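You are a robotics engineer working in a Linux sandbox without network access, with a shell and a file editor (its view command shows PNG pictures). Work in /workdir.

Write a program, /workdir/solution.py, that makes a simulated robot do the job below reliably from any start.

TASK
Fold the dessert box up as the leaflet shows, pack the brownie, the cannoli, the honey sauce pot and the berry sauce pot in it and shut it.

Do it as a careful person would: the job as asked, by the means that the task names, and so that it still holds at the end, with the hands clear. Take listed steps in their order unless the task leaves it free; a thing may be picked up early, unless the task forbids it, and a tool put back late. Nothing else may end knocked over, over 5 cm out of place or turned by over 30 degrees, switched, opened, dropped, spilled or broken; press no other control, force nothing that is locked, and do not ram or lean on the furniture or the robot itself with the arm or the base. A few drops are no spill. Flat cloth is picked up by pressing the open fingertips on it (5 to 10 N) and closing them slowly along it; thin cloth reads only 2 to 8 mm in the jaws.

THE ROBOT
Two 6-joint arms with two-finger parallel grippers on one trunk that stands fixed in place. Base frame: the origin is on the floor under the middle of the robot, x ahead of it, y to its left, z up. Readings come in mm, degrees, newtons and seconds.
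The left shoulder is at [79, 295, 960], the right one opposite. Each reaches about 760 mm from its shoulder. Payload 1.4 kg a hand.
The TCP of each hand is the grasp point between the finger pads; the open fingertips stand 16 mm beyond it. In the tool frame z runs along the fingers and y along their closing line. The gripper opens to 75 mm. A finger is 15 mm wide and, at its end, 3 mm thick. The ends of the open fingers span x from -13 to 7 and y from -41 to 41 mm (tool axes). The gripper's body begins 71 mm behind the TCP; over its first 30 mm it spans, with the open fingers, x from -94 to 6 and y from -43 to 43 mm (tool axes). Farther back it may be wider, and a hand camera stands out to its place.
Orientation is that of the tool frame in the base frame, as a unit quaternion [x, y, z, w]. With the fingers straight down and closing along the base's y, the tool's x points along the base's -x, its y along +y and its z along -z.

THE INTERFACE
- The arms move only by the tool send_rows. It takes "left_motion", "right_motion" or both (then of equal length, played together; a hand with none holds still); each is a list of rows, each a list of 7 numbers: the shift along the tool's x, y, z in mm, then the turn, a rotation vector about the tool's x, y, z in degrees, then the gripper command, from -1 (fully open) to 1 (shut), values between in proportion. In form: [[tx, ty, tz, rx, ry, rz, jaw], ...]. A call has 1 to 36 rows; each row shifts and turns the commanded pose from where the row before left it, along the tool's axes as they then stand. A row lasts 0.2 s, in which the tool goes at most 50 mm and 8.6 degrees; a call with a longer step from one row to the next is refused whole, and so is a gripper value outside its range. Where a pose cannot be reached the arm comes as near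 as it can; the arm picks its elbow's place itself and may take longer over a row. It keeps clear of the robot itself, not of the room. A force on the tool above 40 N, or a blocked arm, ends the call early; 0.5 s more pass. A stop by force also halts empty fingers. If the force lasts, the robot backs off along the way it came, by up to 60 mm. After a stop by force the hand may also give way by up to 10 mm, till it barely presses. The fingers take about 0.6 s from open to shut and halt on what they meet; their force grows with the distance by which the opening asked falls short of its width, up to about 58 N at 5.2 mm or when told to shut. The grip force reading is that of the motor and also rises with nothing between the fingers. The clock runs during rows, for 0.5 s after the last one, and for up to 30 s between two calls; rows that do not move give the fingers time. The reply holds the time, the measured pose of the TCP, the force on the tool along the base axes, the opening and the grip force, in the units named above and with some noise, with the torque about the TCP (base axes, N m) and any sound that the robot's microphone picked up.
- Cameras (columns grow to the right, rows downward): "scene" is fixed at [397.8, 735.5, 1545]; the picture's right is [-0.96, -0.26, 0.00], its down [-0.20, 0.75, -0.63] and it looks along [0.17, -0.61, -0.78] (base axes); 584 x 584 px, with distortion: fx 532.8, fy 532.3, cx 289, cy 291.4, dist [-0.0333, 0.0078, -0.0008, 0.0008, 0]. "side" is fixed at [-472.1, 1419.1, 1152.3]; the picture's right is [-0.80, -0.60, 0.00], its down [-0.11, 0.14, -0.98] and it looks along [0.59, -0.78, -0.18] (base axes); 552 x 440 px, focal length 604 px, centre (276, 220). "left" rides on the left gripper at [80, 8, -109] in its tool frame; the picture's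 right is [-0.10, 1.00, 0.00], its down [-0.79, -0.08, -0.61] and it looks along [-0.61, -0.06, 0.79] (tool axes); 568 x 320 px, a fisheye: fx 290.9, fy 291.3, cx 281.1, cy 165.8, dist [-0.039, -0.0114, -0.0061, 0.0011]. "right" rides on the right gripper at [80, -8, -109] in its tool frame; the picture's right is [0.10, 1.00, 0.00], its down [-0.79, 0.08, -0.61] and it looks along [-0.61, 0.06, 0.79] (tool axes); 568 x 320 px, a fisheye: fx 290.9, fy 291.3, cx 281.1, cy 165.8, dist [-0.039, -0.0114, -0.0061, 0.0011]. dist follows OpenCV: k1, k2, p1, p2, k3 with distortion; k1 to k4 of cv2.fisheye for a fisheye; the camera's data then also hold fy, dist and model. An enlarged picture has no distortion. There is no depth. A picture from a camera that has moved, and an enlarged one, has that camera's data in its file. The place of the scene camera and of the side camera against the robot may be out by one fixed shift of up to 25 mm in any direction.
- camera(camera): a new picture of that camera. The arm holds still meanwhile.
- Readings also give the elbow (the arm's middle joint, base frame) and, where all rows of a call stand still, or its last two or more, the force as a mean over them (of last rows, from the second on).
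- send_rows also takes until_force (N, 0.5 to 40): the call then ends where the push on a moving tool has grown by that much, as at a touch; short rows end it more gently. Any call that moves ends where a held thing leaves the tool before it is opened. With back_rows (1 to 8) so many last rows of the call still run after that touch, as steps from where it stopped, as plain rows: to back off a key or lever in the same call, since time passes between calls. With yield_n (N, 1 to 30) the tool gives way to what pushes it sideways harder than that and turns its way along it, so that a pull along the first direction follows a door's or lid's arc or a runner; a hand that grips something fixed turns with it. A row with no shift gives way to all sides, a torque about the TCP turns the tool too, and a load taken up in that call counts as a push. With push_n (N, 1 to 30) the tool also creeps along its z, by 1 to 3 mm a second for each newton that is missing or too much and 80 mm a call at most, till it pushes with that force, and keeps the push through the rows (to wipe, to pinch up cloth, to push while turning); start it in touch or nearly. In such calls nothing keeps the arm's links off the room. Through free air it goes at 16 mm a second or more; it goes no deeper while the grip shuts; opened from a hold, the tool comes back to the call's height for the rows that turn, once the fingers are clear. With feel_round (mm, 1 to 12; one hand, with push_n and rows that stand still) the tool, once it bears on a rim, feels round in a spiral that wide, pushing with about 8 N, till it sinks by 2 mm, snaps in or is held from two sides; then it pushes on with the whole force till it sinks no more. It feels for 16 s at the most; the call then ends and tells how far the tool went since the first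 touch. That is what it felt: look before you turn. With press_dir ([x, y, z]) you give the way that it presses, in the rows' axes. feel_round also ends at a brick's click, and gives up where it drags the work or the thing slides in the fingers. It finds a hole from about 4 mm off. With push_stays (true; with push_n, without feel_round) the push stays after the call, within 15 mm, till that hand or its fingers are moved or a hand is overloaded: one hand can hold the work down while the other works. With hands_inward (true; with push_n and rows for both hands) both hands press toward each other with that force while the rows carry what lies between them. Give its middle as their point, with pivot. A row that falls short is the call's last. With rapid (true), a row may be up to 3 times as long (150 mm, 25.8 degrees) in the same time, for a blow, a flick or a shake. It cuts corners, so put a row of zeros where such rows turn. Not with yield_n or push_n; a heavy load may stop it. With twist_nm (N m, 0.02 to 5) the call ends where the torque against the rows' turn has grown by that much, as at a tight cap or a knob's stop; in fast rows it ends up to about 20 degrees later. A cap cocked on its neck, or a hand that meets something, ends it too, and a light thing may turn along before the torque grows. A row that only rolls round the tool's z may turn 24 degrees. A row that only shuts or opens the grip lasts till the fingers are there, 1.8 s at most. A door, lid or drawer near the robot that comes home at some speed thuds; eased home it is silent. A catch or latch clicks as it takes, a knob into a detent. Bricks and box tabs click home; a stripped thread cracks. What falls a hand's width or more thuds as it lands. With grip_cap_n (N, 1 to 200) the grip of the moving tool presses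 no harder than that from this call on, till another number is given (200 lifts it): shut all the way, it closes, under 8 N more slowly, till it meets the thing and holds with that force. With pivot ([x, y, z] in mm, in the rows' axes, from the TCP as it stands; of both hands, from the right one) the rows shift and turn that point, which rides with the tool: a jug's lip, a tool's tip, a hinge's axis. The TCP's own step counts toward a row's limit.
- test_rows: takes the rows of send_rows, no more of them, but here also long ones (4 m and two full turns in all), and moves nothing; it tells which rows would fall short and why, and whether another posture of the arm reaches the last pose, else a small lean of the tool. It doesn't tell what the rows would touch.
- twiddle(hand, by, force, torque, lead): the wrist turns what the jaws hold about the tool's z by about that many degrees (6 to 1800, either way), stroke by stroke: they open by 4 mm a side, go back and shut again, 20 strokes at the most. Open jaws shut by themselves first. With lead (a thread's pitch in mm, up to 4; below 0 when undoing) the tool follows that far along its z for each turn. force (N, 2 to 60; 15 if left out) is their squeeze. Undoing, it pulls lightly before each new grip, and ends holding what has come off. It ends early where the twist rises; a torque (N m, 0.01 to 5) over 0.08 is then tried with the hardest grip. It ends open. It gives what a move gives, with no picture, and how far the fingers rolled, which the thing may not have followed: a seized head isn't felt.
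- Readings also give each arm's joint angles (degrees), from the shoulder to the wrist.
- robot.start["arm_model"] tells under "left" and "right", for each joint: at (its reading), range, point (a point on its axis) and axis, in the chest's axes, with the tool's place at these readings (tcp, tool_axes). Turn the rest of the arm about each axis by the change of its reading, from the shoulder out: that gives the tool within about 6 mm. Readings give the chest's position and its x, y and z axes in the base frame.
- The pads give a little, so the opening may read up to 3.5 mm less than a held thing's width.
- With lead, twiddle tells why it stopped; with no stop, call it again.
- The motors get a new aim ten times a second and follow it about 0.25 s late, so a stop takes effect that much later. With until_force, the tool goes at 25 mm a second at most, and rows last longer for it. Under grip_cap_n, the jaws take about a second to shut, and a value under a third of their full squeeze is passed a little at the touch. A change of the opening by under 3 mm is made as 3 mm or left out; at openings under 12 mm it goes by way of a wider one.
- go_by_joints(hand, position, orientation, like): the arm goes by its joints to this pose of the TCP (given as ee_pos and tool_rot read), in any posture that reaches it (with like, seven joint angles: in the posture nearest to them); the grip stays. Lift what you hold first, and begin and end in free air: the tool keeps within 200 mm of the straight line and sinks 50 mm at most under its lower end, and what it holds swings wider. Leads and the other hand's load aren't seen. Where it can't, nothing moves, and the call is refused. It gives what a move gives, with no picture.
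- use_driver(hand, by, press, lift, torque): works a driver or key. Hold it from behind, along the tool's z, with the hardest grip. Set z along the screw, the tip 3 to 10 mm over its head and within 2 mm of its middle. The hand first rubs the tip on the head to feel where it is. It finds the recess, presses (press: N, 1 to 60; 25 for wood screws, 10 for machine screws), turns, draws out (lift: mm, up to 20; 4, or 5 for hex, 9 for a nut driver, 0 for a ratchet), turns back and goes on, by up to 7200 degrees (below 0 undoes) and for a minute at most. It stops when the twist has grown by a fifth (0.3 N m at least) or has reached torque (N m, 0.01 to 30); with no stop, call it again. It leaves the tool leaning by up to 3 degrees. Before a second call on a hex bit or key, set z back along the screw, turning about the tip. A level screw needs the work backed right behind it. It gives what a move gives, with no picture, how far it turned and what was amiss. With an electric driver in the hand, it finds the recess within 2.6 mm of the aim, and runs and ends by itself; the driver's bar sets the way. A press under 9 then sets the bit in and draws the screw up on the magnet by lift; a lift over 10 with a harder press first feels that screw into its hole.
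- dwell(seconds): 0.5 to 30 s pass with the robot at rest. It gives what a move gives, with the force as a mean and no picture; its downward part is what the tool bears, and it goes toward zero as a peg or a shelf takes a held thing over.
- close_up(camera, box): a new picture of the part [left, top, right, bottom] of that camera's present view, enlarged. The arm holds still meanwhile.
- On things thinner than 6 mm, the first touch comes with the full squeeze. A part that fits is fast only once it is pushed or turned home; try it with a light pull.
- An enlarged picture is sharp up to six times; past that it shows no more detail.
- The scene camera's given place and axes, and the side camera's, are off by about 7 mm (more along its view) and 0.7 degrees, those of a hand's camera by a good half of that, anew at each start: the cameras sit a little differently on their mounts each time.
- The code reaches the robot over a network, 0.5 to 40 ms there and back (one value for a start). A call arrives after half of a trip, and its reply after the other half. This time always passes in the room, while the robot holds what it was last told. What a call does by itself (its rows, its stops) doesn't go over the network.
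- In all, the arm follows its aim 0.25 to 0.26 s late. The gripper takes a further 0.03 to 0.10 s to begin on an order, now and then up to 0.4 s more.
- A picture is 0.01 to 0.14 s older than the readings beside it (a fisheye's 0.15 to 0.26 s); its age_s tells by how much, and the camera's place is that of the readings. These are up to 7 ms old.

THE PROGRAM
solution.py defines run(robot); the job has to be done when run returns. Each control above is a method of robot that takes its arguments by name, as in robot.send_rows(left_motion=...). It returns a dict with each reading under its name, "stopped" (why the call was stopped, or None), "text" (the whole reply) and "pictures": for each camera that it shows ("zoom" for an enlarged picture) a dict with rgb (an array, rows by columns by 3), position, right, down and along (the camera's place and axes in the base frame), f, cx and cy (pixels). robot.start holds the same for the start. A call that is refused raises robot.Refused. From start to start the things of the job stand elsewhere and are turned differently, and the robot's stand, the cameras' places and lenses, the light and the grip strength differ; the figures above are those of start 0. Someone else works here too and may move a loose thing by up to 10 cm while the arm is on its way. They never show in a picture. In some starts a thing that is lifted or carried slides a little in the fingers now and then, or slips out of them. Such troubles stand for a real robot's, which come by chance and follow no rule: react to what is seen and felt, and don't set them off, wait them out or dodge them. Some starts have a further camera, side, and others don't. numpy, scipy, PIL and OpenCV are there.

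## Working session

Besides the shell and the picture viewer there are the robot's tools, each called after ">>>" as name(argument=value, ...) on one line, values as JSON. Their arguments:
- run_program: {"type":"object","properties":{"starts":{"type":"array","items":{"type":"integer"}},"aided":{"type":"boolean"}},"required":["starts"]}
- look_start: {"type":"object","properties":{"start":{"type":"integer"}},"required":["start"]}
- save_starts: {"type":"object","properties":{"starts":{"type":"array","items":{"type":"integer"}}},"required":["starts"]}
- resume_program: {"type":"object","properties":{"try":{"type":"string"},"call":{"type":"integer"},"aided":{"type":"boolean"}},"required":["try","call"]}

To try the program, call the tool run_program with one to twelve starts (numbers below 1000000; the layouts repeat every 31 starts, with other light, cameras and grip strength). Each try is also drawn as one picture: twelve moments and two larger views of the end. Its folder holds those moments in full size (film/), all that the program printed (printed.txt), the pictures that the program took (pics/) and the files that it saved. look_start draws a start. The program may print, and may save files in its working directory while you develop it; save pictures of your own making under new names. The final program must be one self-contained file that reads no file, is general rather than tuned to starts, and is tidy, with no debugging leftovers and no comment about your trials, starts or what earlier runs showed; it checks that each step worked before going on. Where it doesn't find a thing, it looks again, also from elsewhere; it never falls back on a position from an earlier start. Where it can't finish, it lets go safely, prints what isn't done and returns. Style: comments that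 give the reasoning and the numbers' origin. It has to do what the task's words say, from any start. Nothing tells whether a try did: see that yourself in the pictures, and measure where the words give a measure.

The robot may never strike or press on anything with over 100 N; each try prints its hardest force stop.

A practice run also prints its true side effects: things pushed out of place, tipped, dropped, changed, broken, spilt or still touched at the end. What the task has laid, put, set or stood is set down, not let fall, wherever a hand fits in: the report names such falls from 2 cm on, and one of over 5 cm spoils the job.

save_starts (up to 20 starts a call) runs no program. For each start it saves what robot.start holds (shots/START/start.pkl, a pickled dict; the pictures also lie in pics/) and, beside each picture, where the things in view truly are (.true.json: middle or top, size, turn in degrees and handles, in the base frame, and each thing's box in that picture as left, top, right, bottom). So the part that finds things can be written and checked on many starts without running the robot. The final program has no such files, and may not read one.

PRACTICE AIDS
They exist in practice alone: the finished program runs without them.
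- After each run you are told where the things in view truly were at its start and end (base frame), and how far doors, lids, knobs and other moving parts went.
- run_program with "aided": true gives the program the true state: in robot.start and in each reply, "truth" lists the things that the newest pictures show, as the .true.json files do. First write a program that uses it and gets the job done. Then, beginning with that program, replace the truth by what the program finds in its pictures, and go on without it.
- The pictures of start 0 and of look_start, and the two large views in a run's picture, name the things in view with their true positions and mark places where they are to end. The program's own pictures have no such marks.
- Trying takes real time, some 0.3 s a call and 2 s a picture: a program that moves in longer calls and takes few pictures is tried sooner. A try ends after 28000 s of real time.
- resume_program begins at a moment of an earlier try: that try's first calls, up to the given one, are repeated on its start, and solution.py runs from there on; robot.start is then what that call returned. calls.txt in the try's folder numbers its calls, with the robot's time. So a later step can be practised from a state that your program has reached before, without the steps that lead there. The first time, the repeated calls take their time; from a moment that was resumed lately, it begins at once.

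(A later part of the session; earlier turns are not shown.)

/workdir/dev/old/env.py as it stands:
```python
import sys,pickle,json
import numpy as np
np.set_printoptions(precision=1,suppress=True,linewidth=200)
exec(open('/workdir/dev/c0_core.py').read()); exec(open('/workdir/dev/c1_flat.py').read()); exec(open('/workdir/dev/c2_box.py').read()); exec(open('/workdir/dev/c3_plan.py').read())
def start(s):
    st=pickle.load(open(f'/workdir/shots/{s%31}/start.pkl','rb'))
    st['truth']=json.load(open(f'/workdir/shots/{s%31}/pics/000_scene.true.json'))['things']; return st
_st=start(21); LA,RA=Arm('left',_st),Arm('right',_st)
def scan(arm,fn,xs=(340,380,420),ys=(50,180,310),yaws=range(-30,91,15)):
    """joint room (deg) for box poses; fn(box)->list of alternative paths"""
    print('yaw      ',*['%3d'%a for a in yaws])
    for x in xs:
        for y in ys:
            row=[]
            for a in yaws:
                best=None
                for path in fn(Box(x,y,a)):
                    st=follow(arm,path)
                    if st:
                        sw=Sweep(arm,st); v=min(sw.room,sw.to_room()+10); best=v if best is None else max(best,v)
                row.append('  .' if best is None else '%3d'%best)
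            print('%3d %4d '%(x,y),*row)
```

```bash
cd /workdir; cat dev/c6_job.py
```

```text
# ---------------------------------------------------------------- the job

# Where the arms reach the box best (x, y, yaw), from scanning their joints' room over the table.
# The search for a place begins there.
FOR_BACK = 385, 146, 50
FOR_FLAP = {'right': (420, 175, -16), 'left': (410, 90, 10)}
FOR_ROLL = {'right': (410, 130, 5), 'left': (410, 90, 10)}
FOR_PACKING = 415, 70, 15
FOR_SHUTTING = 435, 110, -20
UPPER = ['lid', 'flap', 'left wing', 'right wing']


class Job(Looker):

    def __init__(self, robot):
        super().__init__(robot)
        self.locked, self.packed = set(), set()

    # ------------------------------------------------------------ trying, and trying again

    def until(self, done, attempt, creases, tries=4):
        """Make attempts till `done` holds; after each, look at the creases that it may have changed."""
        for _ in range(tries):
            if done():
                return
            try:
                attempt()
            except Failed as why:
                print('trying again:', why)
                self.free_hands()
            self.sense(creases)
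        if not done():
            raise Failed('it did not take in %d tries' % tries)

    def folds(self, crease, least):
        return lambda: self.box.angles[crease] >= least

    def expect(self, angles):
        self.box = self.box.folded(angles)

    def free_hands(self):
        """Draw back each hand that does not hold the box."""
        if self.grip and self.grip.arm.width < 1:
            self.grip = None
        for arm in self.arms:
            near = resting(arm).to_box(self.box) < 20 or arm.pose()[0][2] < TABLE + 60
            if near and not (self.grip and self.grip.arm is arm):
                arm.load = arm.load[:0]
                try:
                    self.let_go(arm, min(75, arm.width + 20) if arm.width > 1 else 0)
                except Failed as why:
                    print('drawing back:', why)

    def best(self, plan):
        if plan.score < -25:
            raise Failed('no posture keeps clear')
        return plan.option

    def beside(self, arm):
        return resting(self.other(arm))

    # ------------------------------------------------------------ holding and sliding the box

    def take(self, grip):
        arm, (above, around, shut) = grip.arm, grip.approach(self.box)
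        self.park(self.other(arm))
        self.travel(arm, above)
        self.move({arm: [around]}, 120)
        self.move({arm: [shut]}, 60, wait=3, grip_cap_n=200)
        if not (1 < arm.width < 7 if grip.wall == 'front' else 6 < arm.width < 15):
            raise Failed('the pinch on the %s wall is %.0f mm wide' % (grip.wall, arm.width))
        self.grip = grip
        self.move({arm: [grip.pose(self.box, min(90, self.box.angles['front'] + 24), 3), grip.pose(self.box, 90, 4)]}, 100)
        self.expect({'front': 90})

    def release(self):
        """Let go of the box. A front wall that will spring back is first eased part of the way."""
        grip, self.grip, loose = self.grip, None, not self.locked
        if grip:
            self.move({grip.arm: [grip.pose(self.box, 65, 3) if loose and grip.height > 10 else grip.pose(self.box)]}, 100)
            self.let_go(grip.arm, 50 if loose else 38)
            self.expect({'front': 46 if loose else 90})
            self.sense(['front'])

    def carry(self, place):
        grip = self.grip
        if np.abs(place - self.box.place).max() > 1:
            self.park(self.other(grip.arm))
            self.move({grip.arm: [grip.pose(box, 90, 1) for box in self.route(place)]}, 100, wait=1, grip_cap_n=200)
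            self.box = self.box.at(place).folded({'front': 90})

    def plan_fetch(self, options, place):
        """The best of these grips of one hand for sliding the box to a place."""
        way = self.route(place)[::2]

        def path(grip):
            return (grip.approach(self.box) if grip is not self.grip else []) + [grip.pose(box) for box in way]
        return self.choose(options[0][1].arm, options, path)

    def bring(self, place):
        """Slide the box to a place with whichever hand can, and let go."""
        if np.abs(place - self.box.place).max() > 1:
            if not self.grip or self.plan_fetch([(0, self.grip)], place).score < 0:
                self.release()
                plans = [self.plan_fetch(grips(arm, 'front'), place) for arm in self.arms]
                self.take(self.best(max(plans, key=lambda plan: plan.score)))
            self.carry(place)
        self.release()

    def arrange(self, liked, work, holder=None, wall='front', angle=90):
        """Get the box to a place where `work(box, beside)` finds a good plan. There it is pressed
        on the table by the holder's pinch, or left to stand."""
        kept = self.grip if self.grip and (self.grip.arm, self.grip.wall) == (holder, wall) else None

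        def rate(box):
            def held(grip):
                return [grip.pose(box, 90, 20)] + ([] if kept else [grip.approach(box)[1], grip.pose(box, lift=55)])
            if kept:
                hold = self.choose(holder, [(0, kept)], held)
                return min(hold.score, work(box, hold.sweep).score) if hold.score > -30 else hold.score, kept
            plan = work(box, None)
            if not holder or plan.score < -30:
                return plan.score, None
            hold = self.choose(holder, grips(holder, wall), held, plan.sweep, box, UPPER)
            return min(plan.score, hold.score), hold.option
        place, grip = self.site(np.array(liked), rate)
        if not holder:
            return self.bring(place)
        if not kept:
            self.release()
            if self.plan_fetch([(0, grip)], place).score < 0:
                self.bring(place)
            self.take(grip)
        if not kept or np.abs(place - self.box.place).max() > 1 or abs(self.box.angles['front'] - angle) > 5 or not holder.force.any():
            self.carry(place)
            self.move({holder: [grip.pose(self.box, angle, 19)]}, 60, wait=1)
            self.sense()

    # ------------------------------------------------------------ front wall and back wall

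    def plan_stroke(self, arm, box, out, thumbs, top):
        options = [(i + abs(along) / 5, (np.array(thumb), (side, along)))
                   for i, thumb in enumerate(thumbs) for side in (1, -1) for along in (0, -10, 10)]
        return self.choose(arm, options, lambda o: stroke_path(box, out, o[0], top, o[1]))

    def curl(self, arm, out, option, top, squeezes, closed):
        """Raise a panel that lies flat, stroke by stroke: squeeze its edge, roll the hand, open and
        roll back. The squeeze begins light, so that the card does not buckle or slide."""
        box, (thumb, posture) = self.box, option
        at = partial(stroke, box, out, posture)
        self.travel(arm, at(thumb + 45 * Z, -3, 75))
        aim = thumb.copy()
        for height in (14, 4):
            self.move({arm: [at(aim + height * Z, -3, 75)]}, 70)
            aim[:2] -= 0.8 * (box.tip(arm, -out) - thumb)[:2]
        self.move({arm: [at(aim, -3, 75, 4), at(aim, -3, 75, 21)]}, 40)
        thumb = np.array([*box.tip(arm, -out)[:2], CARD])
        for count, squeeze in enumerate(squeezes):
            self.move({arm: [at(thumb, -3, arm.width - 5, 21, 0)]}, 60, wait=4, grip_cap_n=squeeze)
            if arm.width < closed and count == 0:
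                raise Failed('the finger has missed the edge of the card')
            if arm.width > closed:
                self.move({arm: [at(thumb, top, arm.width, 21, 0)]}, 65, wait=2)
            if arm.width < closed or count + 1 == len(squeezes):
                return partial(at, thumb)
            self.move({arm: [at(thumb, top, arm.width, 21, 75), at(thumb, -3, min(75, arm.width + 12), 21, 75)]}, 85)

    def raise_front(self):
        """Curl the front wall up till the jaws pinch it; it stays at about 46 degrees."""
        thumbs = [(-60, y, CARD) for y in (55, 35, -40)]
        plans = {arm: self.plan_stroke(arm, self.box, -X, thumbs, 38) for arm in self.arms}
        arm = max(self.arms, key=lambda arm: plans[arm].score + 3 * arm.side)
        thumb, (side, along) = option = self.best(plans[arm])
        self.curl(arm, -X, option, 38, (10, 14, 20, 20, 20, 24, 24), 10)
        if not 1 < arm.width < 10:
            raise Failed('the front wall has not come up')
        self.grip = Grip(arm, 'front', side, -along, thumb[1], 4)
        self.box = self.grip.locate(self.box).folded({'front': 90})
        self.move({arm: [self.grip.pose(self.box, 90, 6)]}, 60, wait=2, grip_cap_n=40)

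    def plan_flap(self, box):
        return self.plan_stroke(self.left, box, X, [(248, 40, CARD), (248, 10, CARD)], 48)

    def plan_back(self, box):
        """Plans of the left hand for swinging and bending the back wall, and of the right for holding."""
        swing = self.choose(self.left, [(abs(a) / 10, (k, a)) for k in (1, -1) for a in (0, -10, 10, -20, 20)],
                            lambda o: sum(swing_parts(box, o), [])[1::2])
        over = self.choose(self.left, [(abs(a) / 10 + abs(t - 10) / 10, (k, a, t))
                                       for k in (1, -1) for a in (0, -10, 10, -20, 20) for t in (10, 0, 20)],
                           lambda o: ends(over_parts(box.folded({'back': 45}), o))[:-1])
        work = together(swing, over)
        if work.score < -30:
            return work, work
        towards = azimuth(box([20, -190, 0]) - self.right.points[0]) - box.place[2]
        options = [(1.5 * i + tilt / 20 + abs(aside) / 35, (point, towards + aside, tilt, roll))
                   for i, point in enumerate([(20, -190), (20, -215), (45, -205)])
                   for tilt in (15, 28, 40) for aside in (0, -35, 35) for roll in (0, -45, 45, -90, 90)]
        return work, self.choose(self.right, options, partial(hold_path, box), work.sweep,
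                                 box.folded({'back': 130, 'flap': 65}), UPPER + ['back', 'right back ear'])

    def arrange_for_back(self):
        def work(box, _):
            plans = [self.plan_flap(box)] if box.angles['flap'] < 50 else []
            if not plans or plans[0].score > -30:
                plans += self.plan_back(box)
            return min(plans, key=lambda plan: plan.score)
        self.arrange(FOR_BACK, work)

    def raise_flap(self):
        """The back wall has no free edge to take it by, so the tuck flap is creased now, as a handle."""
        self.arrange_for_back()
        arm = self.left
        at = self.curl(arm, X, self.best(self.plan_flap(self.box)), 48, (7, 9, 14, 14), 22)
        self.dwell(3)
        self.move({arm: [at(48, arm.width, 21, 60), at(20, 60, 12), at(10, 60)]}, 100)
        p, R = arm.true(arm.goal)[:2]
        self.move({arm: [(p + 85 * Z, R, 70)]}, 150)
        self.expect({'flap': 66})

    def raise_back(self):
        """The right hand holds the blank down by its side flap; the left bends the back wall to 160."""
        self.arrange_for_back()
        left, right, box = *self.arms, self.box
        work, hold = self.plan_back(box)
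        (swing, over), (above, press) = self.best(work), hold_path(box, self.best(hold))
        self.travel(right, above)
        self.move({right: [(press[0] + 14 * Z, press[1], 0)]}, 120)
        p = press[0] - 0.8 * (right.pose()[0] - press[0]) * [1, 1, 0]      # make up for what the soft joints missed
        self.move({right: [(p, press[1], 0), (p, *press[1:])]}, 50)
        if box.angles['back'] < 30:
            above, around, pinch, up, down = swing_parts(box, swing)
            self.travel(left, above[0])
            self.move({left: around}, 100)
            self.move({left: pinch}, 60, wait=3, grip_cap_n=200)
            if not 1 < left.width < 7:
                raise Failed('the pinch has missed the tuck flap')
            self.move({left: up}, 150)
            self.dwell(3)
            self.move({left: down}, 170)
            self.let_go(left, 60, 75)
            self.expect({'back': 44, 'flap': 62})
            self.sense(['back', 'flap'])
        parts = over_parts(self.box, over)
        self.travel(left, parts[0][0])
        self.move({left: parts[1] + parts[2]}, 150)
        self.push(left, parts[3:8], 120, 18)
        self.dwell(7)
        self.move({left: parts[8]}, 150)
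        self.let_go(right, 0, 60)
        self.expect({'back': 97, 'left back ear': -39, 'right back ear': -39})

    # ------------------------------------------------------------ the side walls

    def holder(self, arm):
        """The hand and the wall that hold the box while this arm works on its own side."""
        return self.other(arm), 'front' if arm is self.right else 'right'

    def plan_ear(self, arm, wall, box, beside):
        options = ([(abs(roll + 30) / 30 + abs(tilt - 30) / 5 + abs(last + 80) / 10, (-65, last, tilt, roll, roll + more))
                    for roll in (0, 30, -30, 60) for more in (30, 0) for tilt in (25, 35) for last in (-80, -60)]
                   if wall == 'front' else [(0, (first, -20, 50, *rolls)) for first in (-80, -100) for rolls in ((90, 30), (90, 60), (60, 60))])
        box = box.folded({'front': 85})
        return self.choose(arm, options, lambda o: sum(ear_parts(box, arm, wall, o)[:3], []), beside, box, UPPER + ['back'])

    def plan_sweep(self, arm, box, beside):
        options = [(abs(abs(a) - 10) / 10, (k, a)) for k in (1, -1) for a in (0, 10, -10, 20, -20, 30, -30)]

        def path(option):
            parts = sweep_parts(box, arm, option)
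            return [parts[1][0]] + ends(parts)[:-1]
        return self.choose(arm, options, path, beside, box.folded({'back': 88}), UPPER)

    def arrange_for_flap(self, arm, angle):
        def work(box, beside):
            plans = [self.plan_sweep(arm, box, beside)]
            for wall in ('back', 'front'):
                if plans[-1].score > -30 and box.angles['%s %s ear' % (arm.name, wall)] < 60:
                    plans.append(self.plan_ear(arm, wall, box, beside))
            return together(*plans)
        self.arrange(FOR_FLAP[arm.name], work, *self.holder(arm), angle)

    def fold_ear(self, arm, wall):
        """A loose front wall is held at 85 meanwhile: upright, its ear would wedge on the side flap."""
        self.arrange_for_flap(arm, 90 if self.locked else 85)
        above, behind, push, away = ear_parts(self.box, arm, wall, self.best(self.plan_ear(arm, wall, self.box, self.beside(arm))))
        self.travel(arm, above[0])
        self.move({arm: behind}, 150)
        self.move({arm: push}, 100)
        self.dwell(5)
        self.move({arm: away}, 200)
        self.expect({'%s %s ear' % (arm.name, wall): 85})

    def lift_side(self, arm):
        """The holder tips the box, so that a fingertip gets under the side flap."""
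        self.arrange_for_flap(arm, 91 if self.locked else 87)
        grip, box = self.grip, self.box
        parts = sweep_parts(box, arm, self.best(self.plan_sweep(arm, box, self.beside(arm))))
        self.travel(arm, parts[0][0])
        self.move({grip.arm: [grip.pose(box, 91, lift=lift) for lift in (0, 25, 55)]}, 80)
        self.move({arm: parts[1]}, 100)
        self.move({grip.arm: [grip.pose(box, 91, lift=25), grip.pose(box, 91, 2), grip.pose(box, 91, 19)], arm: parts[2]}, 70, wait=1)
        self.box = grip.locate(box)
        parts = sweep_parts(self.box, arm, self.best(self.plan_sweep(arm, box, self.beside(arm))))
        self.move({arm: parts[3]}, 100)
        self.push(arm, parts[4:8], 120, 10)
        self.dwell(3)
        self.move({arm: parts[8]}, 170)
        self.expect({arm.name + ' outer': 48, arm.name + ' top': 52, arm.name + ' inner': 6})

    def plan_roll(self, arm, box, beside):
        options = [(abs(a - 35) / 8 + abs(t - 30) / 10 + abs(x) / 10, (a, t, x)) for a in (35, 45) for t in (20, 30, 40) for x in (0, -10)]
        return self.choose(arm, options, lambda o: ends(roll_parts(box, arm, o)) + [palm(box, arm, 95, 24, -6, 9)],
                           beside, box.folded({'back': 90}), UPPER)

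    def roll_side(self, arm):
        """Roll the inner wall down and press on the fold: its two tabs click home at about 25 N."""
        self.arrange(FOR_ROLL[arm.name], partial(self.plan_roll, arm), *self.holder(arm), 90 if self.locked else 94)
        box, name, self.clicks = self.box, arm.name, 0
        parts = roll_parts(box, arm, self.best(self.plan_roll(arm, box, self.beside(arm))))
        self.travel(arm, parts[0][0])
        self.move({arm: parts[1]}, 120, grip_cap_n=200)
        self.push(arm, parts[2:4], 120, 12)
        self.move({arm: parts[4]}, 50)
        for _ in range(4):      # the tabs scrape over the floor; lifting a little between squeezes frees them
            self.move({arm: parts[5]}, 60, wait=3)
            if arm.width < 11.5:
                break
        p, R = arm.pose()
        on = partial(palm, box, arm, arm.side * box.local(p + R @ [6, 0, -45])[1])
        try:
            for path in ([on(4, -3, 0), on(24, -4, 0)], [on(24, -5, 34)], [on(32, -7, 34)]):
                if self.clicks < 2:
                    self.move({arm: path}, 45, wait=3, grip_cap_n=10)
            p, R = on(0, 0, 34)[:2]
            self.move({arm: [on(0, 0, 34, 5), (p - 85 * R[:, 2] + 15 * Z, R, 34)]}, 150)
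        finally:
            if self.clicks >= 2:
                self.locked.add(name)
                self.expect({name + ' ' + part: 90 for part in ('outer', 'top', 'inner', 'front ear', 'back ear')})

    def fold_side(self, arm):
        name = arm.name
        ears, flap = [name + ' front ear', name + ' back ear'], [name + ' outer', name + ' top', name + ' inner']

        def attempt():
            for ear, wall in zip(ears, ('front', 'back')):
                self.until(self.folds(ear, 60), partial(self.fold_ear, arm, wall), [ear, 'back'])
            self.until(lambda: sum(self.box.angles[crease] for crease in flap) > 75, partial(self.lift_side, arm), flap)
            self.roll_side(arm)
        self.until(lambda: name in self.locked, attempt, flap)

    # ------------------------------------------------------------ packing

    def plan_lean(self, box, beside):
        options = [(abs(towards + 55) / 10 + abs(tilt - 65) / 10, (towards, tilt, roll))
                   for towards in (-55, -45, -65) for tilt in (65, 55, 75) for roll in (0, 30, -30)]
        return self.choose(self.left, options, lambda o: ends(lean_parts(box, o)), beside, box.folded({'lid': -32}), ['left top', 'left wing', 'flap'])

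    def lean_lid(self):
        """The tuck flap hangs over the box, in the way of the wrist; so the lid is leant back for packing."""
        arm = self.left
        self.arrange(FOR_ROLL['left'], self.plan_lean, *self.holder(arm))
        parts = lean_parts(self.box, self.best(self.plan_lean(self.box, self.beside(arm))))
        self.travel(arm, parts[0][0])
        self.move({arm: parts[1]}, 120)
        self.push(arm, parts[2:5], 80, 8)
        self.dwell(5)
        self.move({arm: parts[5]}, 120)
        self.expect({'lid': -18})

    def plan_packing(self, box, _):
        return together(*(self.choose(self.right, [(0, 15)], lambda tilt: pack_path(box, name, tilt, ware.width + 10), None, box, UPPER)
                          for name, ware in WARES.items() if name not in self.packed))

    def plan_pick(self, name, foot, yaw):
        """Tilted much as the thing will be set down. The cannoli's long side and a side of the
        brownie lie along `heading`."""
        arm, away = self.right, azimuth(foot - self.right.points[0])
        if name == 'cannoli':
            options = [(abs(lean + 16) / 5 + abs(tilt - 12) / 10, (heading, tilt, lean))
                       for heading in (yaw, yaw + 180) for lean in (-8, -16, -24, -30) for tilt in (0, 12, 24)]
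        elif name == 'brownie':
            options = [(abs(tilt - 32) / 4, (yaw + 90 * k, tilt, 0)) for k in range(4) for tilt in (24, 32, 40)]
        else:
            options = [(abs(tilt - 17) / 4 + abs(aside) / 30, (away + aside, tilt, 0))
                       for aside in (0, -30, 30, -60, 60, -90, 90) for tilt in (7, 17, 27, 35)]
        return self.choose(arm, options, lambda o: [clasp(foot + up * Z, *o, 70) for up in (75, 0)], None, self.box, things=False)

    def pack(self, name):
        arm, ware = self.right, WARES[name]
        if not self.packed or self.grip:
            self.arrange(FOR_PACKING, self.plan_packing)
        gap, (foot, yaw) = 46 if name == 'cannoli' else 70, self.find(name)
        self.park(self.left)
        for _ in range(4):      # till the thing is seen, from close by, where the hand has come for it
            option, before = self.best(self.plan_pick(name, foot, yaw)), (foot, yaw)
            self.travel(arm, clasp(foot + 75 * Z, *option, gap))
            foot, yaw = self.find(name, arm)
            if np.linalg.norm(foot - before[0]) < 15:
                break
        turned = (yaw - before[1] + 45) % 90 - 45 if 'pot' not in name else 0
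        at = lambda up, gap: clasp(foot + up * Z, option[0] + turned, *option[1:], gap)
        self.move({arm: [at(45, gap), at(24, gap)]}, 120)
        self.settle(arm)
        self.move({arm: [at(4, gap)]}, 60)
        self.settle(arm)
        self.move({arm: [at(0, gap)]}, 30)
        self.move({arm: [at(0, 0)]}, wait=9, grip_cap_n=ware.squeeze)
        width = arm.width
        if not ware.width - 9 < width < ware.width + 9:
            raise Failed('the jaws are %.0f mm wide on the %s' % (width, name))
        arm.load = np.array([(x * (ware.length - ware.width) / 2, 0, -6, ware.width / 2) for x in (-1, 0, 1)])
        self.move({arm: [at(80, 0)]}, 100)
        above, *way, low, down = pack_path(self.box, name, option[1], 0)
        self.travel(arm, above)
        self.settle(arm)
        self.move({arm: way}, 80)
        self.settle(arm)
        self.move({arm: [low]}, 50)
        self.settle(arm)
        self.move({arm: [down, (down[0] - 2 * Z, *down[1:])]}, 25, wait=1)
        if arm.width < width - 6:
            raise Failed('the %s has slipped out' % name)
        arm.load = arm.load[:0]
        self.packed.add(name)
        self.move({arm: [(down[0] + up * Z, down[1], width + 11) for up in (-1.5, -1, -0.5, 0)]}, 25, wait=1)
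        self.move({arm: [(p, R, width + 11) for p, R, *_ in [(down[0] + 25 * Z, down[1]), *way, above]]}, 90)

    # ------------------------------------------------------------ the lid

    def plan_wing(self, arm, box, beside):
        options = [(abs(tilt - 70) / 8 + abs(aside) / 8, (tilt, aside)) for tilt in (70, 62, 78) for aside in (15, 0, -15)]
        return self.choose(arm, options, lambda o: ends(wing_parts(box, arm, o)), beside, box, ['flap'])

    def fold_wing(self, arm):
        self.arrange(FOR_ROLL['left'] if arm is self.left else FOR_SHUTTING, partial(self.plan_wing, arm), *self.holder(arm))
        parts = wing_parts(self.box, arm, self.best(self.plan_wing(arm, self.box, self.beside(arm))))
        self.travel(arm, parts[0][0])
        self.move({arm: parts[1]}, 120)
        self.settle(arm, 3)
        self.push(arm, parts[2:6], 100, 10)
        self.move({arm: parts[6]}, 80, wait=3, grip_cap_n=200)
        self.move({arm: parts[7]}, 60)
        self.dwell(6)
        self.move({arm: parts[8]}, 120)
        self.expect({arm.name + ' wing': 102, 'lid': 0})

    def plan_lower(self, box):
        return self.choose(self.left, [(abs(a + 30) / 10, a) for a in (-15, -30, -45)], lambda a: ends(lower_parts(box, a)))

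    def plan_shut(self, box):
        """Plans of the left hand for the flap, and of the right for backing the box."""
        work = self.choose(self.left, [(abs(a + 20) / 10, (k, a)) for k in (1, -1) for a in (-15, -30)], lambda o: ends(shut_parts(box, o)))
        if work.score < -30:
            return work, work
        options = [(abs(towards - 105) / 15 + abs(tilt - 45) / 15 + abs(roll + 45) / 45, (towards, tilt, roll))
                   for towards in (90, 75, 105) for tilt in (30, 45, 60) for roll in (0, 45, -45)]
        return work, self.choose(self.right, options, lambda o: [back_stop(box, o, 25, up=38), back_stop(box, o, 15), back_stop(box, o, 0, 5)],
                                 Sweep(self.left, work.sweep.steps[1:10]), box, ['lid', 'right wing', 'right outer'])

    def arrange_for_lid(self):
        def work(box, _):
            plans = [self.plan_lower(box)] if box.angles['lid'] < 28 else []
            return min(plans + list(self.plan_shut(box.folded({'lid': max(38, box.angles['lid'])}))), key=lambda plan: plan.score)
        self.arrange(FOR_SHUTTING, work)

    def lower_lid(self):
        self.arrange_for_lid()
        arm = self.left
        above, over, down, away = lower_parts(self.box, self.best(self.plan_lower(self.box)))
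        self.park(self.right)
        self.travel(arm, above[0])
        self.move({arm: over}, 100)
        self.settle(arm, 3)
        self.move({arm: down}, 60)
        self.dwell(4)
        self.move({arm: away}, 80)
        self.expect({'lid': 38, 'flap': 68})

    def shut_lid(self):
        left, right, box = *self.arms, self.box
        work, stop = self.plan_shut(box)
        parts, behind = shut_parts(box, self.best(work)), partial(back_stop, box, self.best(stop))
        self.travel(right, behind(25, up=38))
        self.move({right: [behind(15)]}, 100)
        self.settle(right, 3)
        self.move({right: [behind(4)]}, 50)
        self.travel(left, parts[0][0])
        self.move({left: parts[1]}, 100)
        self.settle(left)
        onward, extra = box.R @ rot(-Y, 62) @ X, np.zeros(6)
        for part, force in zip(parts[2:9], (0.5, 2.5, 5, 5, 5, 5, 5)):
            self.move({left: [(*step[:3], step[3] + extra) for step in part], right: [behind(0, force)]}, 50, wait=1)
            extra[:3] += 0.6 * onward * (left.missing() @ onward)
        self.move({left: parts[9], right: [behind(), behind(12)]}, 50)
        self.move({left: parts[10]}, 50)
        self.dwell(5)
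        self.move({left: parts[11]}, 80)
        self.move({right: [behind(25, up=38)]}, 100)
        self.expect({'lid': 90, 'flap': 90, 'left wing': 92, 'right wing': 92})

    # ------------------------------------------------------------ all of it

    def steps(self):
        """What is to be done, in order: each as its name and a function."""
        def step(done, attempt, *creases):
            return partial(self.until, done, attempt, creases)
        yield 'finding the blank', step(lambda: self.table, self.look_round)
        yield 'the front wall', step(self.folds('front', 38), self.raise_front, 'front')
        yield 'the tuck flap', step(self.folds('flap', 52), self.raise_flap, 'flap')
        yield 'the back wall', step(self.folds('back', 87), self.raise_back, 'back', 'lid', 'left back ear', 'right back ear')
        for arm in self.arms[::-1]:
            yield 'the %s wall' % arm.name, partial(self.fold_side, arm)
        yield 'leaning the lid back', step(lambda: self.box.angles['lid'] < -10, self.lean_lid, 'lid')
        for name in WARES:
            yield 'packing the ' + name, step(partial(self.packed.__contains__, name), partial(self.pack, name))
        for arm in self.arms:
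            yield 'the %s wing' % arm.name, step(self.folds(arm.name + ' wing', 94), partial(self.fold_wing, arm), arm.name + ' wing', 'lid')
        yield 'lowering the lid', step(self.folds('lid', 28), self.lower_lid, 'lid', 'flap')
        yield 'shutting the lid', step(self.folds('lid', 85), self.shut_lid, 'lid', 'flap')

    def finish(self):
        """Let go of everything and take the hands away."""
        for action in (self.release, self.free_hands, partial(self.park, self.left), partial(self.park, self.right)):
            try:
                action()
            except (Failed, self.robot.Refused) as why:
                print('taking the hands away:', why)


def run(robot):
    job = Job(robot)
    steps = list(job.steps())
    for i, (name, step) in enumerate(steps):
        try:
            step()
        except (Failed, robot.Refused) as why:
            print('Stopped (%s). Not done: %s.' % (why, ', '.join(name for name, _ in steps[i:])))
            break
    else:
        print('The box is folded, packed and shut.')
    job.finish()
```

```bash
cd /workdir; cat dev/fake.py dev/env.py mk.sh; cat dev/old/dbg.py
```

```text
"""Ideal kinematic stand-in: fake.py [v] starts... ; catches reach and planning errors."""
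exec(open('/workdir/dev/env.py').read())
from scipy.spatial.transform import Rotation as Rot
import traceback,os
V='v' in sys.argv
STIFF_REAL=STIFF
class R:
    class Refused(Exception): pass
    def __init__(s,st): s.start=st; s.a={h:Arm(h,st) for h in SIDES}; s.r=dict(st); s.r['text']='time_s'; s.r['stopped']=None; s.n=0
    def send_rows(s,**k):
        s.r=dict(s.r); s.n+=1; s.r['text']=''; fr=sys._getframe(); names=[]
        while fr: names.append(fr.f_code.co_name); fr=fr.f_back
        where=[n for n in names if n not in('send_rows','send','move','swing','push')][:2]
        for h,a in s.a.items():
            rows=k.get(h+'_motion')
            if not rows: continue
            p=np.array(s.r[h+'_ee_pos']); Q=from_quat(s.r[h+'_tool_rot']); n=len(rows); assert n<=36
            for w in rows:
                assert np.linalg.norm(w[:3])<=50 and np.linalg.norm(w[3:6])<=8.6
                p=p+Q@w[:3]; Q=Q@turn(w[3:6]); q=a.solve(p+16*Q[:,2],Q,a.q)
                if q is None: print('  FAKE unreachable',h,where)
                else: a.q=q
                if where[0]=='travel':
                    sw=Sweep(a,[(a.q,20,NO_FORCE)]); J=s.job; d=(sw.to_box(J.box),sw.to_room(J.table),sw.to_arm(resting(J.other(getattr(J,h))))+10)
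                    if min(d)<0 and s.warn!=s.n: s.warn=s.n; print('  FAKE travel',h,where,np.round(d))
            s.r[h+'_ee_pos']=list(p); s.r[h+'_tool_rot']=list(Rot.from_matrix(Q).as_quat()); s.r[h+'_joint angles']=list(np.insert(a.q,2,0)); w=(1-rows[-1][6])*37.5
            if w<1:
                if 'take' in names: w=2.2 if sys._getframe(3).f_locals['grip'].wall=='front' else 9
                elif 'curl' in names: w=[55,55,3,3,3][min(4,sys._getframe(3).f_locals.get('count',0))]
                elif 'pack' in names: w=WARES[[f for f in traceback.walk_stack(None) if f[0].f_code.co_name=='pack'][0][0].f_locals['name']].width
                elif s.job.grip and s.job.grip.arm.name==h or 'raise_back' in names or 'raise_front' in names: w=2.2
            s.r[h+'_grip_width']=w
            if 'roll_side' in names and k.get('grip_cap_n')==10: s.r['text']='click click'
        s.r['time_s']+=0.2*n+0.5; return s.r
    warn=0
    def go_by_joints(s,**k): return s.r
    def dwell(s,seconds): s.r['time_s']+=seconds; return s.r
Arm.missing=lambda s:np.zeros(3)
Arm.pose=lambda s:s.true(s.goal)[:2]
EDGE=[340,190,240,190,240,240,240,290,190,190,190,290,290,290,340,190,290,340,240,240,290,240,340,240,190,240,290,240,290,290,240]
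def fake_table(s,box):
    st=start(s); T=things(s); vs=[View(st['pictures'][c]) for c in ('scene','left','right')]; vs=[v for v in vs if fit_camera(v,box)]
    blue=np.any([sort_colours(from_above(v),v.parting)[0] for v in vs],0)
    c,h,br=[np.array(T[k]['centre'][:2]) for k in('cannoli','honey sauce pot','brownie')]; yaw=T['cannoli']['yaw']; u=np.array([-sin(yaw),cos(yaw)]); u*=np.sign(u@(h-c)); mid=c+u*112
    x,y=GRID[...,0],GRID[...,1]; d=GRID[...,:2]-mid; board=(np.abs(d@u)<154)&(np.abs(d@[u[1],-u[0]])<74); e=EDGE[s%31]
    blue=(blue|((x<e+390)&(y>mid[1]-100)&(y<box.p[1]+330))|((x<e+330)&(y>-300))|((x<e+490)&(y>mid[1]+150)&(y<box.p[1]+200)))&~board&(x>=e)
    return Table(blue,box)
class FJ(Job):
    def look_round(s):
        t=things(s.no)['dessert box']; s.box=Box((*t['centre'][:2],t['yaw']+90)); s.move({a:[parked(a)] for a in s.arms},240); s.table=fake_table(s.no,s.box)
    def sense(s,creases=()):
        if s.box.angles['back']>92: s.expect({'back':89})
    def find(s,name,hand=None):
        t=things(s.no)[name]; return np.array([*t['centre'][:2],752.]),t['yaw']
    def site(s,liked,rate):
        t=time.time(); sc={}
        def r(b): v=rate(b); sc[tuple(b.place)]=v[0]; return v
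        out=Job.site(s,liked,r); v=sc[tuple(out[0])]; room=s.table.room_for(s.box.at(out[0]))
        if V or v<2 or room<10 or np.abs(out[0]-s.box.place).max()>1: s.log.append('%s(%d,%d,%d):%.0f/%.0f n%d'%(s.stepname,*out[0],v,room,len(sc)))
        return out
    def best(s,plan):
        if plan.score<0: s.log.append('[%s %.0f]'%(sys._getframe(1).f_code.co_name,plan.score))
        return Job.best(s,plan)
    def take(s,g): s.log.append(g.arm.name[0].upper()); Job.take(s,g)
    def route(s,place):
        w=Job.route(s,place); m=min(map(s.table.room_for,w))
        if m<2 and sys._getframe(1).f_code.co_name=='carry': s.log.append('{route %.0f}'%m)
        return w
def go(no):
    r=R(start(no)); r.job=j=FJ(r); j.no=no; j.log=[]; t=time.time()
    for name,step in j.steps():
        j.stepname=''.join(w[0] for w in name.split() if w!='the')
        try: step()
        except Failed as e: j.log.append('FAILED %s: %s'%(name,e)); break
    j.finish(); print(no,'%ds %dcpu'%(r.r['time_s'],time.time()-t),*j.log,flush=True)
if __name__=='__main__':
    for a in sys.argv[1:]:
        if a!='v': go(int(a))
import sys,pickle,json,glob,time
for _f in sorted(glob.glob('/workdir/dev/c[0-9]_*.py')): exec(compile(open(_f).read(),_f,'exec'))
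exec(open('/workdir/dev/lay.py').read())
np.set_printoptions(precision=1,suppress=True,linewidth=200)
def start(s):
    st=pickle.load(open(f'/workdir/shots/{s%31}/start.pkl','rb')); st['truth']=list(things(s).values()); return st
_st=start(21); LA,RA=Arm('left',_st),Arm('right',_st)
def made(**more):
    A={'front':90,'back':90,'lid':0,'flap':66}
    for n in SIDES: A.update({n+' front ear':90,n+' back ear':90,n+' outer':90,n+' top':90,n+' inner':90})
    return Box((0,0,0)).folded({**A,**more})
#!/bin/bash
cd /workdir/dev; cat c[0-9]_*.py dbg.py x_tools.py "$@" > ../solution.py; python3 -m py_compile ../solution.py


import pickle, os, time, glob
np.set_printoptions(precision=1, suppress=True, linewidth=200)
SH={'front wall':'F','back wall':'B','right front ear':'rfe','left front ear':'lfe','right back ear':'rbe','left back ear':'lbe','right outer wall':'rO','left outer wall':'lO','right wall top':'rT','left wall top':'lT','right inner wall':'rI','left inner wall':'lI','lid':'lid','tuck flap':'tuck','right lid wing':'rw','left lid wing':'lw'}
LONG={'F':'front','B':'back','lid':'lid','tuck':'flap'}
for n in ('left','right'): LONG.update({n[0]+k:n+' '+v for k,v in dict(fe='front ear',be='back ear',O='outer',T='top',I='inner',w='wing').items()})
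def angles(r): return {SH.get(t['name'][12:],t['name']):t['now'] for t in r.get('truth',[]) if 'now' in t}
def truth(r,thr=0.8,only=None):
    b=[t for t in r.get('truth',[]) if t['name']=='dessert box']
    if not b: return ''
    t=b[0]
    global _LB; cur='box(%d,%d,%d,y%d,t%s) '%(*t['centre'],t['yaw']+90,t['tilt']); out='' if cur==globals().get('_LB') and only else cur; _LB=cur
    return out+' '.join('%s=%.0f'%kv for kv in sorted(angles(r).items()) if abs(kv[1])>thr and (only is None or kv[0] in only))
def montage(ims,name,cols=3,size=440):
    ims=[cv2.resize(i,(size,int(size*i.shape[0]/i.shape[1])),interpolation=cv2.INTER_AREA) for i in ims]
    H=max(i.shape[0] for i in ims); ims=[np.pad(i,((0,H-i.shape[0]),(0,0),(0,0))) for i in ims]
    for k,i in enumerate(ims): cv2.putText(i,str(k),(4,20),0,0.7,(255,255,0),2)
    cols=min(cols,len(ims))
    while len(ims)%cols: ims.append(np.zeros_like(ims[0]))
    cv2.imwrite(name+'.png',np.vstack([np.hstack(ims[i:i+cols]) for i in range(0,len(ims),cols)])[:,:,::-1])
def dzoom(robot,view,cam,pt,half):
    u=view.project(np.array([pt],float))[0]; h=half*view.f[0]/np.linalg.norm(np.array(pt)-view.p); H,W=view.rgb.shape[:2]
    r=robot.close_up(camera=cam,box=[float(max(0,u[0]-h)),float(max(0,u[1]-h)),float(min(W,u[0]+h)),float(min(H,u[1]+h))])
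    return r['pictures']['zoom']
def startno():
    import re
    return int(re.findall(r'start(\d+)',os.getcwd())[-1])
class Count:
    def __init__(s,robot): s.r=robot; s.n=0; s.start=robot.start; s.Refused=robot.Refused
    def __getattr__(s,k):
        f=getattr(s.r,k)
        def g(**kw): s.n+=1; s.last=f(**kw); return s.last
        return g
LAB=None
class Lab:
    """stages with checkpoints; truth stands in for vision"""
    def __init__(s,robot):
        global LAB; LAB=s
        s.robot=robot=Count(robot); s.ims=[]; s.done=None; s.only=None
        t=robot.start.get('time_s',0)
        if t>0.01:
            fs=sorted(glob.glob('/workdir/dev/ck/%d_*.pkl'%startno()),key=os.path.getmtime)
            fs=[f for f in fs if abs(float(f.split('_')[-1][:-4])-t)<0.6]
            ck=pickle.load(open(fs[-1],'rb')); s.start=ck['start']; cur=robot.start; robot.start=s.start; s.g=Rig(robot); s.g.reply=cur
            for a in s.g.arms: a.__dict__.update(ck[a.name]); a.read(cur)
            s.box=Box(*ck['xya'],ck['angles']); s.done=ck['done']; robot.n=ck['n']; s.mem=ck['mem']
        else:
            s.start=robot.start; s.g=Rig(robot); s.box=Box(0,0,0); s.sense(); s.mem={}
            cal='/workdir/dev/cal%d.pkl'%startno()
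            s.g.move({a:[parked(a)] for a in s.g.arms},240)
            if os.path.exists(cal):
                for a in s.g.arms: a.errors=pickle.load(open(cal,'rb'))[a.name]
            else:
                for a in s.g.arms[::-1]: survey(s.g,a,s.box)
                pickle.dump({a.name:a.errors for a in s.g.arms},open(cal,'wb'))
        s.cams={c:View(s.start['pictures'][c]) for c in ('scene','side') if c in s.start['pictures']}
    def sense(s):
        r=s.g.reply; b=[t for t in r['truth'] if t['name']=='dessert box'][0]
        s.box=Box(b['centre'][0],b['centre'][1],b['yaw']+90,{**s.box.angles,**{LONG[k]:v for k,v in angles(r).items()}})
        return s.box
    def mark(s,name):
        os.makedirs('/workdir/dev/ck',exist_ok=True); t=s.g.reply['time_s']
        if 'left_ee_pos' not in s.robot.last: s.g.reply=s.robot.dwell(seconds=0.5); t=s.g.reply['time_s']
        ck=dict(start=s.start,xya=s.box.xya,angles=s.box.angles,done=name,n=s.robot.n,mem=s.mem,**{a.name:{k:v for k,v in a.__dict__.items() if k!='views'} for a in s.g.arms})
        pickle.dump(ck,open('/workdir/dev/ck/%d_%s_%.1f.pkl'%(startno(),name,t),'wb')); print('## %s: call %d t %.1f'%(name,s.robot.n,t),truth(s.g.reply))
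    def play(s,*stages):
        names=[f.__name__ for f in stages]
        for f in stages[names.index(s.done)+1 if s.done else 0:]:
            f(s); s.mark(f.__name__)
    def go(s,arm,path,tag=None,speed=150,finger=None,**kw):
        s.g.move({arm:path},speed,**kw)
        if tag is not None: s.rep(arm,tag,finger)
    def rep(s,arm,tag='',finger=None):
        r=s.g.reply
        print('%.0f'%r['time_s'],tag,arm.name[0],s.box.tip(arm,finger).round(),'F',(arm.felt@s.box.R).round(),'w',arm.width,truth(r,only=s.only))
    def shot(s,p,half=150,cam='side'):
        if cam not in s.cams: cam='scene'
        s.ims.append(dzoom(s.robot,s.cams[cam],cam,s.box(p),half)['rgb']); montage(s.ims,'m')
LOG=[]; STRICT=True
def note(g):
    r=g.reply; LOG.append(dict(r={k:v for k,v in r.items() if k not in('pictures',)},aim={a.name:a.aim for a in g.arms},goal={a.name:a.goal for a in g.arms},force={a.name:a.force for a in g.arms})); pickle.dump(LOG,open('log.pkl','wb'))
    extra=[x for x in r['text'].split('\n') if not x.startswith(('left_','right_','chest','time_s','left joints','right joints','left_mean','right_mean','stops so far'))]
    if extra: print('  !!',r['time_s'],*extra)
    if STRICT and ('out of reach' in r['text'] or (r.get('stopped') and 'left the tool' not in r['stopped'])): raise SystemExit('stop')
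def trace(arm,extra):
    L=LAB; print('%.0f'%L.g.reply['time_s'],'  push',L.box.tip(arm,getattr(L,'finger',None)).round(),'w%.0f'%arm.width,'e',((arm.pose()[0]-arm.true(arm.goal)[0])@L.box.R).round(),'f',(arm.force[:3]@L.box.R).round(),truth(L.g.reply,only=L.only))
def held(L,worker,path,boxes,points,H=20,first=True):
    g=L.g; holder=g.other(worker); steps=follow(worker,path); assert steps,'worker unreachable'
    work=Sweep(worker,steps); t=time.time(); sc,pt,R=plan_hold(holder,L.box,points,work,boxes)
    print('hold',round(sc),pt,(R[:,2]*100).round(),(R[:,0]*100).round(),'work room',round(work.room),round(work.to_room()),'t',round(time.time()-t,1))
    if sc<-15: raise Failed('no hold')
    hold(g,holder,L.box,pt,R,H); L.rep(holder,'hold')
    if first: travel(g,worker,path[0],L.box)
```

```bash
cd /workdir; export OMP_NUM_THREADS=1 OPENBLAS_NUM_THREADS=1; (python3 dev/fake.py $(seq 0 2 30) > /tmp/f0.txt 2>&1 &) ; python3 dev/fake.py $(seq 1 2 29) > /tmp/f1.txt 2>&1; sleep 20; cat /tmp/f0.txt /tmp/f1.txt | cut -c1-330
```

```text
Traceback (most recent call last):
  File "/workdir/dev/fake.py", line 78, in <module>
    if a!='v': go(int(a))
               ~~^^^^^^^^
  File "/workdir/dev/fake.py", line 73, in go
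    try: step()
         ~~~~^^
  File "/workdir/dev/c6_job.py", line 352, in fold_side
    self.until(lambda: name in self.locked, attempt, flap)
    ~~~~~~~~~~^^^^^^^^^^^^^^^^^^^^^^^^^^^^^^^^^^^^^^^^^^^^
  File "/workdir/dev/c6_job.py", line 29, in until
    attempt()
    ~~~~~~~^^
  File "/workdir/dev/c6_job.py", line 349, in attempt
    self.until(self.folds(ear, 60), partial(self.fold_ear, arm, wall), [ear, 'back'])
    ~~~~~~~~~~^^^^^^^^^^^^^^^^^^^^^^^^^^^^^^^^^^^^^^^^^^^^^^^^^^^^^^^^^^^^^^^^^^^^^^^
  File "/workdir/dev/c6_job.py", line 29, in until
    attempt()
    ~~~~~~~^^
  File "/workdir/dev/c6_job.py", line 286, in fold_ear
    self.arrange_for_flap(arm, 90 if self.locked else 85)
    ~~~~~~~~~~~~~~~~~~~~~^^^^^^^^^^^^^^^^^^^^^^^^^^^^^^^^
  File "/workdir/dev/c6_job.py", line 282, in arrange_for_flap
    self.arrange(FOR_FLAP[arm.name], work, *self.holder(arm), angle)
    ~~~~~~~~~~~~^^^^^^^^^^^^^^^^^^^^^^^^^^^^^^^^^^^^^^^^^^^^^^^^^^^^
  File "/workdir/dev/c6_job.py", line 134, in arrange
    self.bring(place)
    ~~~~~~~~~~^^^^^^^
  File "/workdir/dev/c6_job.py", line 108, in bring
    self.take(self.best(max(plans, key=lambda plan: plan.score)))
    ~~~~~~~~~^^^^^^^^^^^^^^^^^^^^^^^^^^^^^^^^^^^^^^^^^^^^^^^^^^^^
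  File "/workdir/dev/fake.py", line 64, in take
    def take(s,g): s.log.append(g.arm.name[0].upper()); Job.take(s,g)
                                                        ~~~~~~~~^^^^^
  File "/workdir/dev/c6_job.py", line 68, in take
    self.park(self.other(arm))
    ~~~~~~~~~^^^^^^^^^^^^^^^^^
  File "/workdir/dev/c3_plan.py", line 205, in park
    self.travel(arm, parked(arm))
    ~~~~~~~~~~~^^^^^^^^^^^^^^^^^^
  File "/workdir/dev/c3_plan.py", line 201, in travel
    self.swing(arm, [nodes[i] for i in route[1:]], gap)
    ~~~~~~~~~~^^^^^^^^^^^^^^^^^^^^^^^^^^^^^^^^^^^^^^^^^
  File "/workdir/dev/c0_core.py", line 344, in swing
    self.send({arm: [(v, gap, NO_FORCE) for v in line[1:] + line[-1:] * wait]})
    ~~~~~~~~~^^^^^^^^^^^^^^^^^^^^^^^^^^^^^^^^^^^^^^^^^^^^^^^^^^^^^^^^^^^^^^^^^^
  File "/workdir/dev/c0_core.py", line 273, in send
    self.reply = self.robot.send_rows(**{a.name + '_motion': r for a, r in rows.items()}, **options)
                 ~~~~~~~~~~~~~~~~~~~~^^^^^^^^^^^^^^^^^^^^^^^^^^^^^^^^^^^^^^^^^^^^^^^^^^^^^^^^^^^^^^^
  File "/workdir/dev/fake.py", line 28, in send_rows
    if 'take' in names: w=2.2 if sys._getframe(3).f_locals['grip'].wall=='front' else 9
                                 ~~~~~~~~~~~~~~~~~~~~~~~~~^^^^^^^^
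KeyError: "local variable ''grip'' is not defined"
Traceback (most recent call last):
  File "/workdir/dev/fake.py", line 78, in <module>
    if a!='v': go(int(a))
               ~~^^^^^^^^
  File "/workdir/dev/fake.py", line 73, in go
    try: step()
         ~~~~^^
  File "/workdir/dev/c6_job.py", line 352, in fold_side
    self.until(lambda: name in self.locked, attempt, flap)
    ~~~~~~~~~~^^^^^^^^^^^^^^^^^^^^^^^^^^^^^^^^^^^^^^^^^^^^
  File "/workdir/dev/c6_job.py", line 29, in until
    attempt()
    ~~~~~~~^^
  File "/workdir/dev/c6_job.py", line 349, in attempt
    self.until(self.folds(ear, 60), partial(self.fold_ear, arm, wall), [ear, 'back'])
    ~~~~~~~~~~^^^^^^^^^^^^^^^^^^^^^^^^^^^^^^^^^^^^^^^^^^^^^^^^^^^^^^^^^^^^^^^^^^^^^^^
  File "/workdir/dev/c6_job.py", line 29, in until
    attempt()
    ~~~~~~~^^
  File "/workdir/dev/c6_job.py", line 286, in fold_ear
    self.arrange_for_flap(arm, 90 if self.locked else 85)
    ~~~~~~~~~~~~~~~~~~~~~^^^^^^^^^^^^^^^^^^^^^^^^^^^^^^^^
  File "/workdir/dev/c6_job.py", line 282, in arrange_for_flap
    self.arrange(FOR_FLAP[arm.name], work, *self.holder(arm), angle)
    ~~~~~~~~~~~~^^^^^^^^^^^^^^^^^^^^^^^^^^^^^^^^^^^^^^^^^^^^^^^^^^^^
  File "/workdir/dev/c6_job.py", line 134, in arrange
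    self.bring(place)
    ~~~~~~~~~~^^^^^^^
  File "/workdir/dev/c6_job.py", line 108, in bring
    self.take(self.best(max(plans, key=lambda plan: plan.score)))
    ~~~~~~~~~^^^^^^^^^^^^^^^^^^^^^^^^^^^^^^^^^^^^^^^^^^^^^^^^^^^^
  File "/workdir/dev/fake.py", line 64, in take
    def take(s,g): s.log.append(g.arm.name[0].upper()); Job.take(s,g)
                                                        ~~~~~~~~^^^^^
  File "/workdir/dev/c6_job.py", line 68, in take
    self.park(self.other(arm))
    ~~~~~~~~~^^^^^^^^^^^^^^^^^
  File "/workdir/dev/c3_plan.py", line 205, in park
    self.travel(arm, parked(arm))
    ~~~~~~~~~~~^^^^^^^^^^^^^^^^^^
  File "/workdir/dev/c3_plan.py", line 201, in travel
    self.swing(arm, [nodes[i] for i in route[1:]], gap)
    ~~~~~~~~~~^^^^^^^^^^^^^^^^^^^^^^^^^^^^^^^^^^^^^^^^^
  File "/workdir/dev/c0_core.py", line 344, in swing
    self.send({arm: [(v, gap, NO_FORCE) for v in line[1:] + line[-1:] * wait]})
    ~~~~~~~~~^^^^^^^^^^^^^^^^^^^^^^^^^^^^^^^^^^^^^^^^^^^^^^^^^^^^^^^^^^^^^^^^^^
  File "/workdir/dev/c0_core.py", line 273, in send
    self.reply = self.robot.send_rows(**{a.name + '_motion': r for a, r in rows.items()}, **options)
                 ~~~~~~~~~~~~~~~~~~~~^^^^^^^^^^^^^^^^^^^^^^^^^^^^^^^^^^^^^^^^^^^^^^^^^^^^^^^^^^^^^^^
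  File "/workdir/dev/fake.py", line 28, in send_rows
    if 'take' in names: w=2.2 if sys._getframe(3).f_locals['grip'].wall=='front' else 9
                                 ~~~~~~~~~~~~~~~~~~~~~~~~~^^^^^^^^
KeyError: "local variable ''grip'' is not defined"
```

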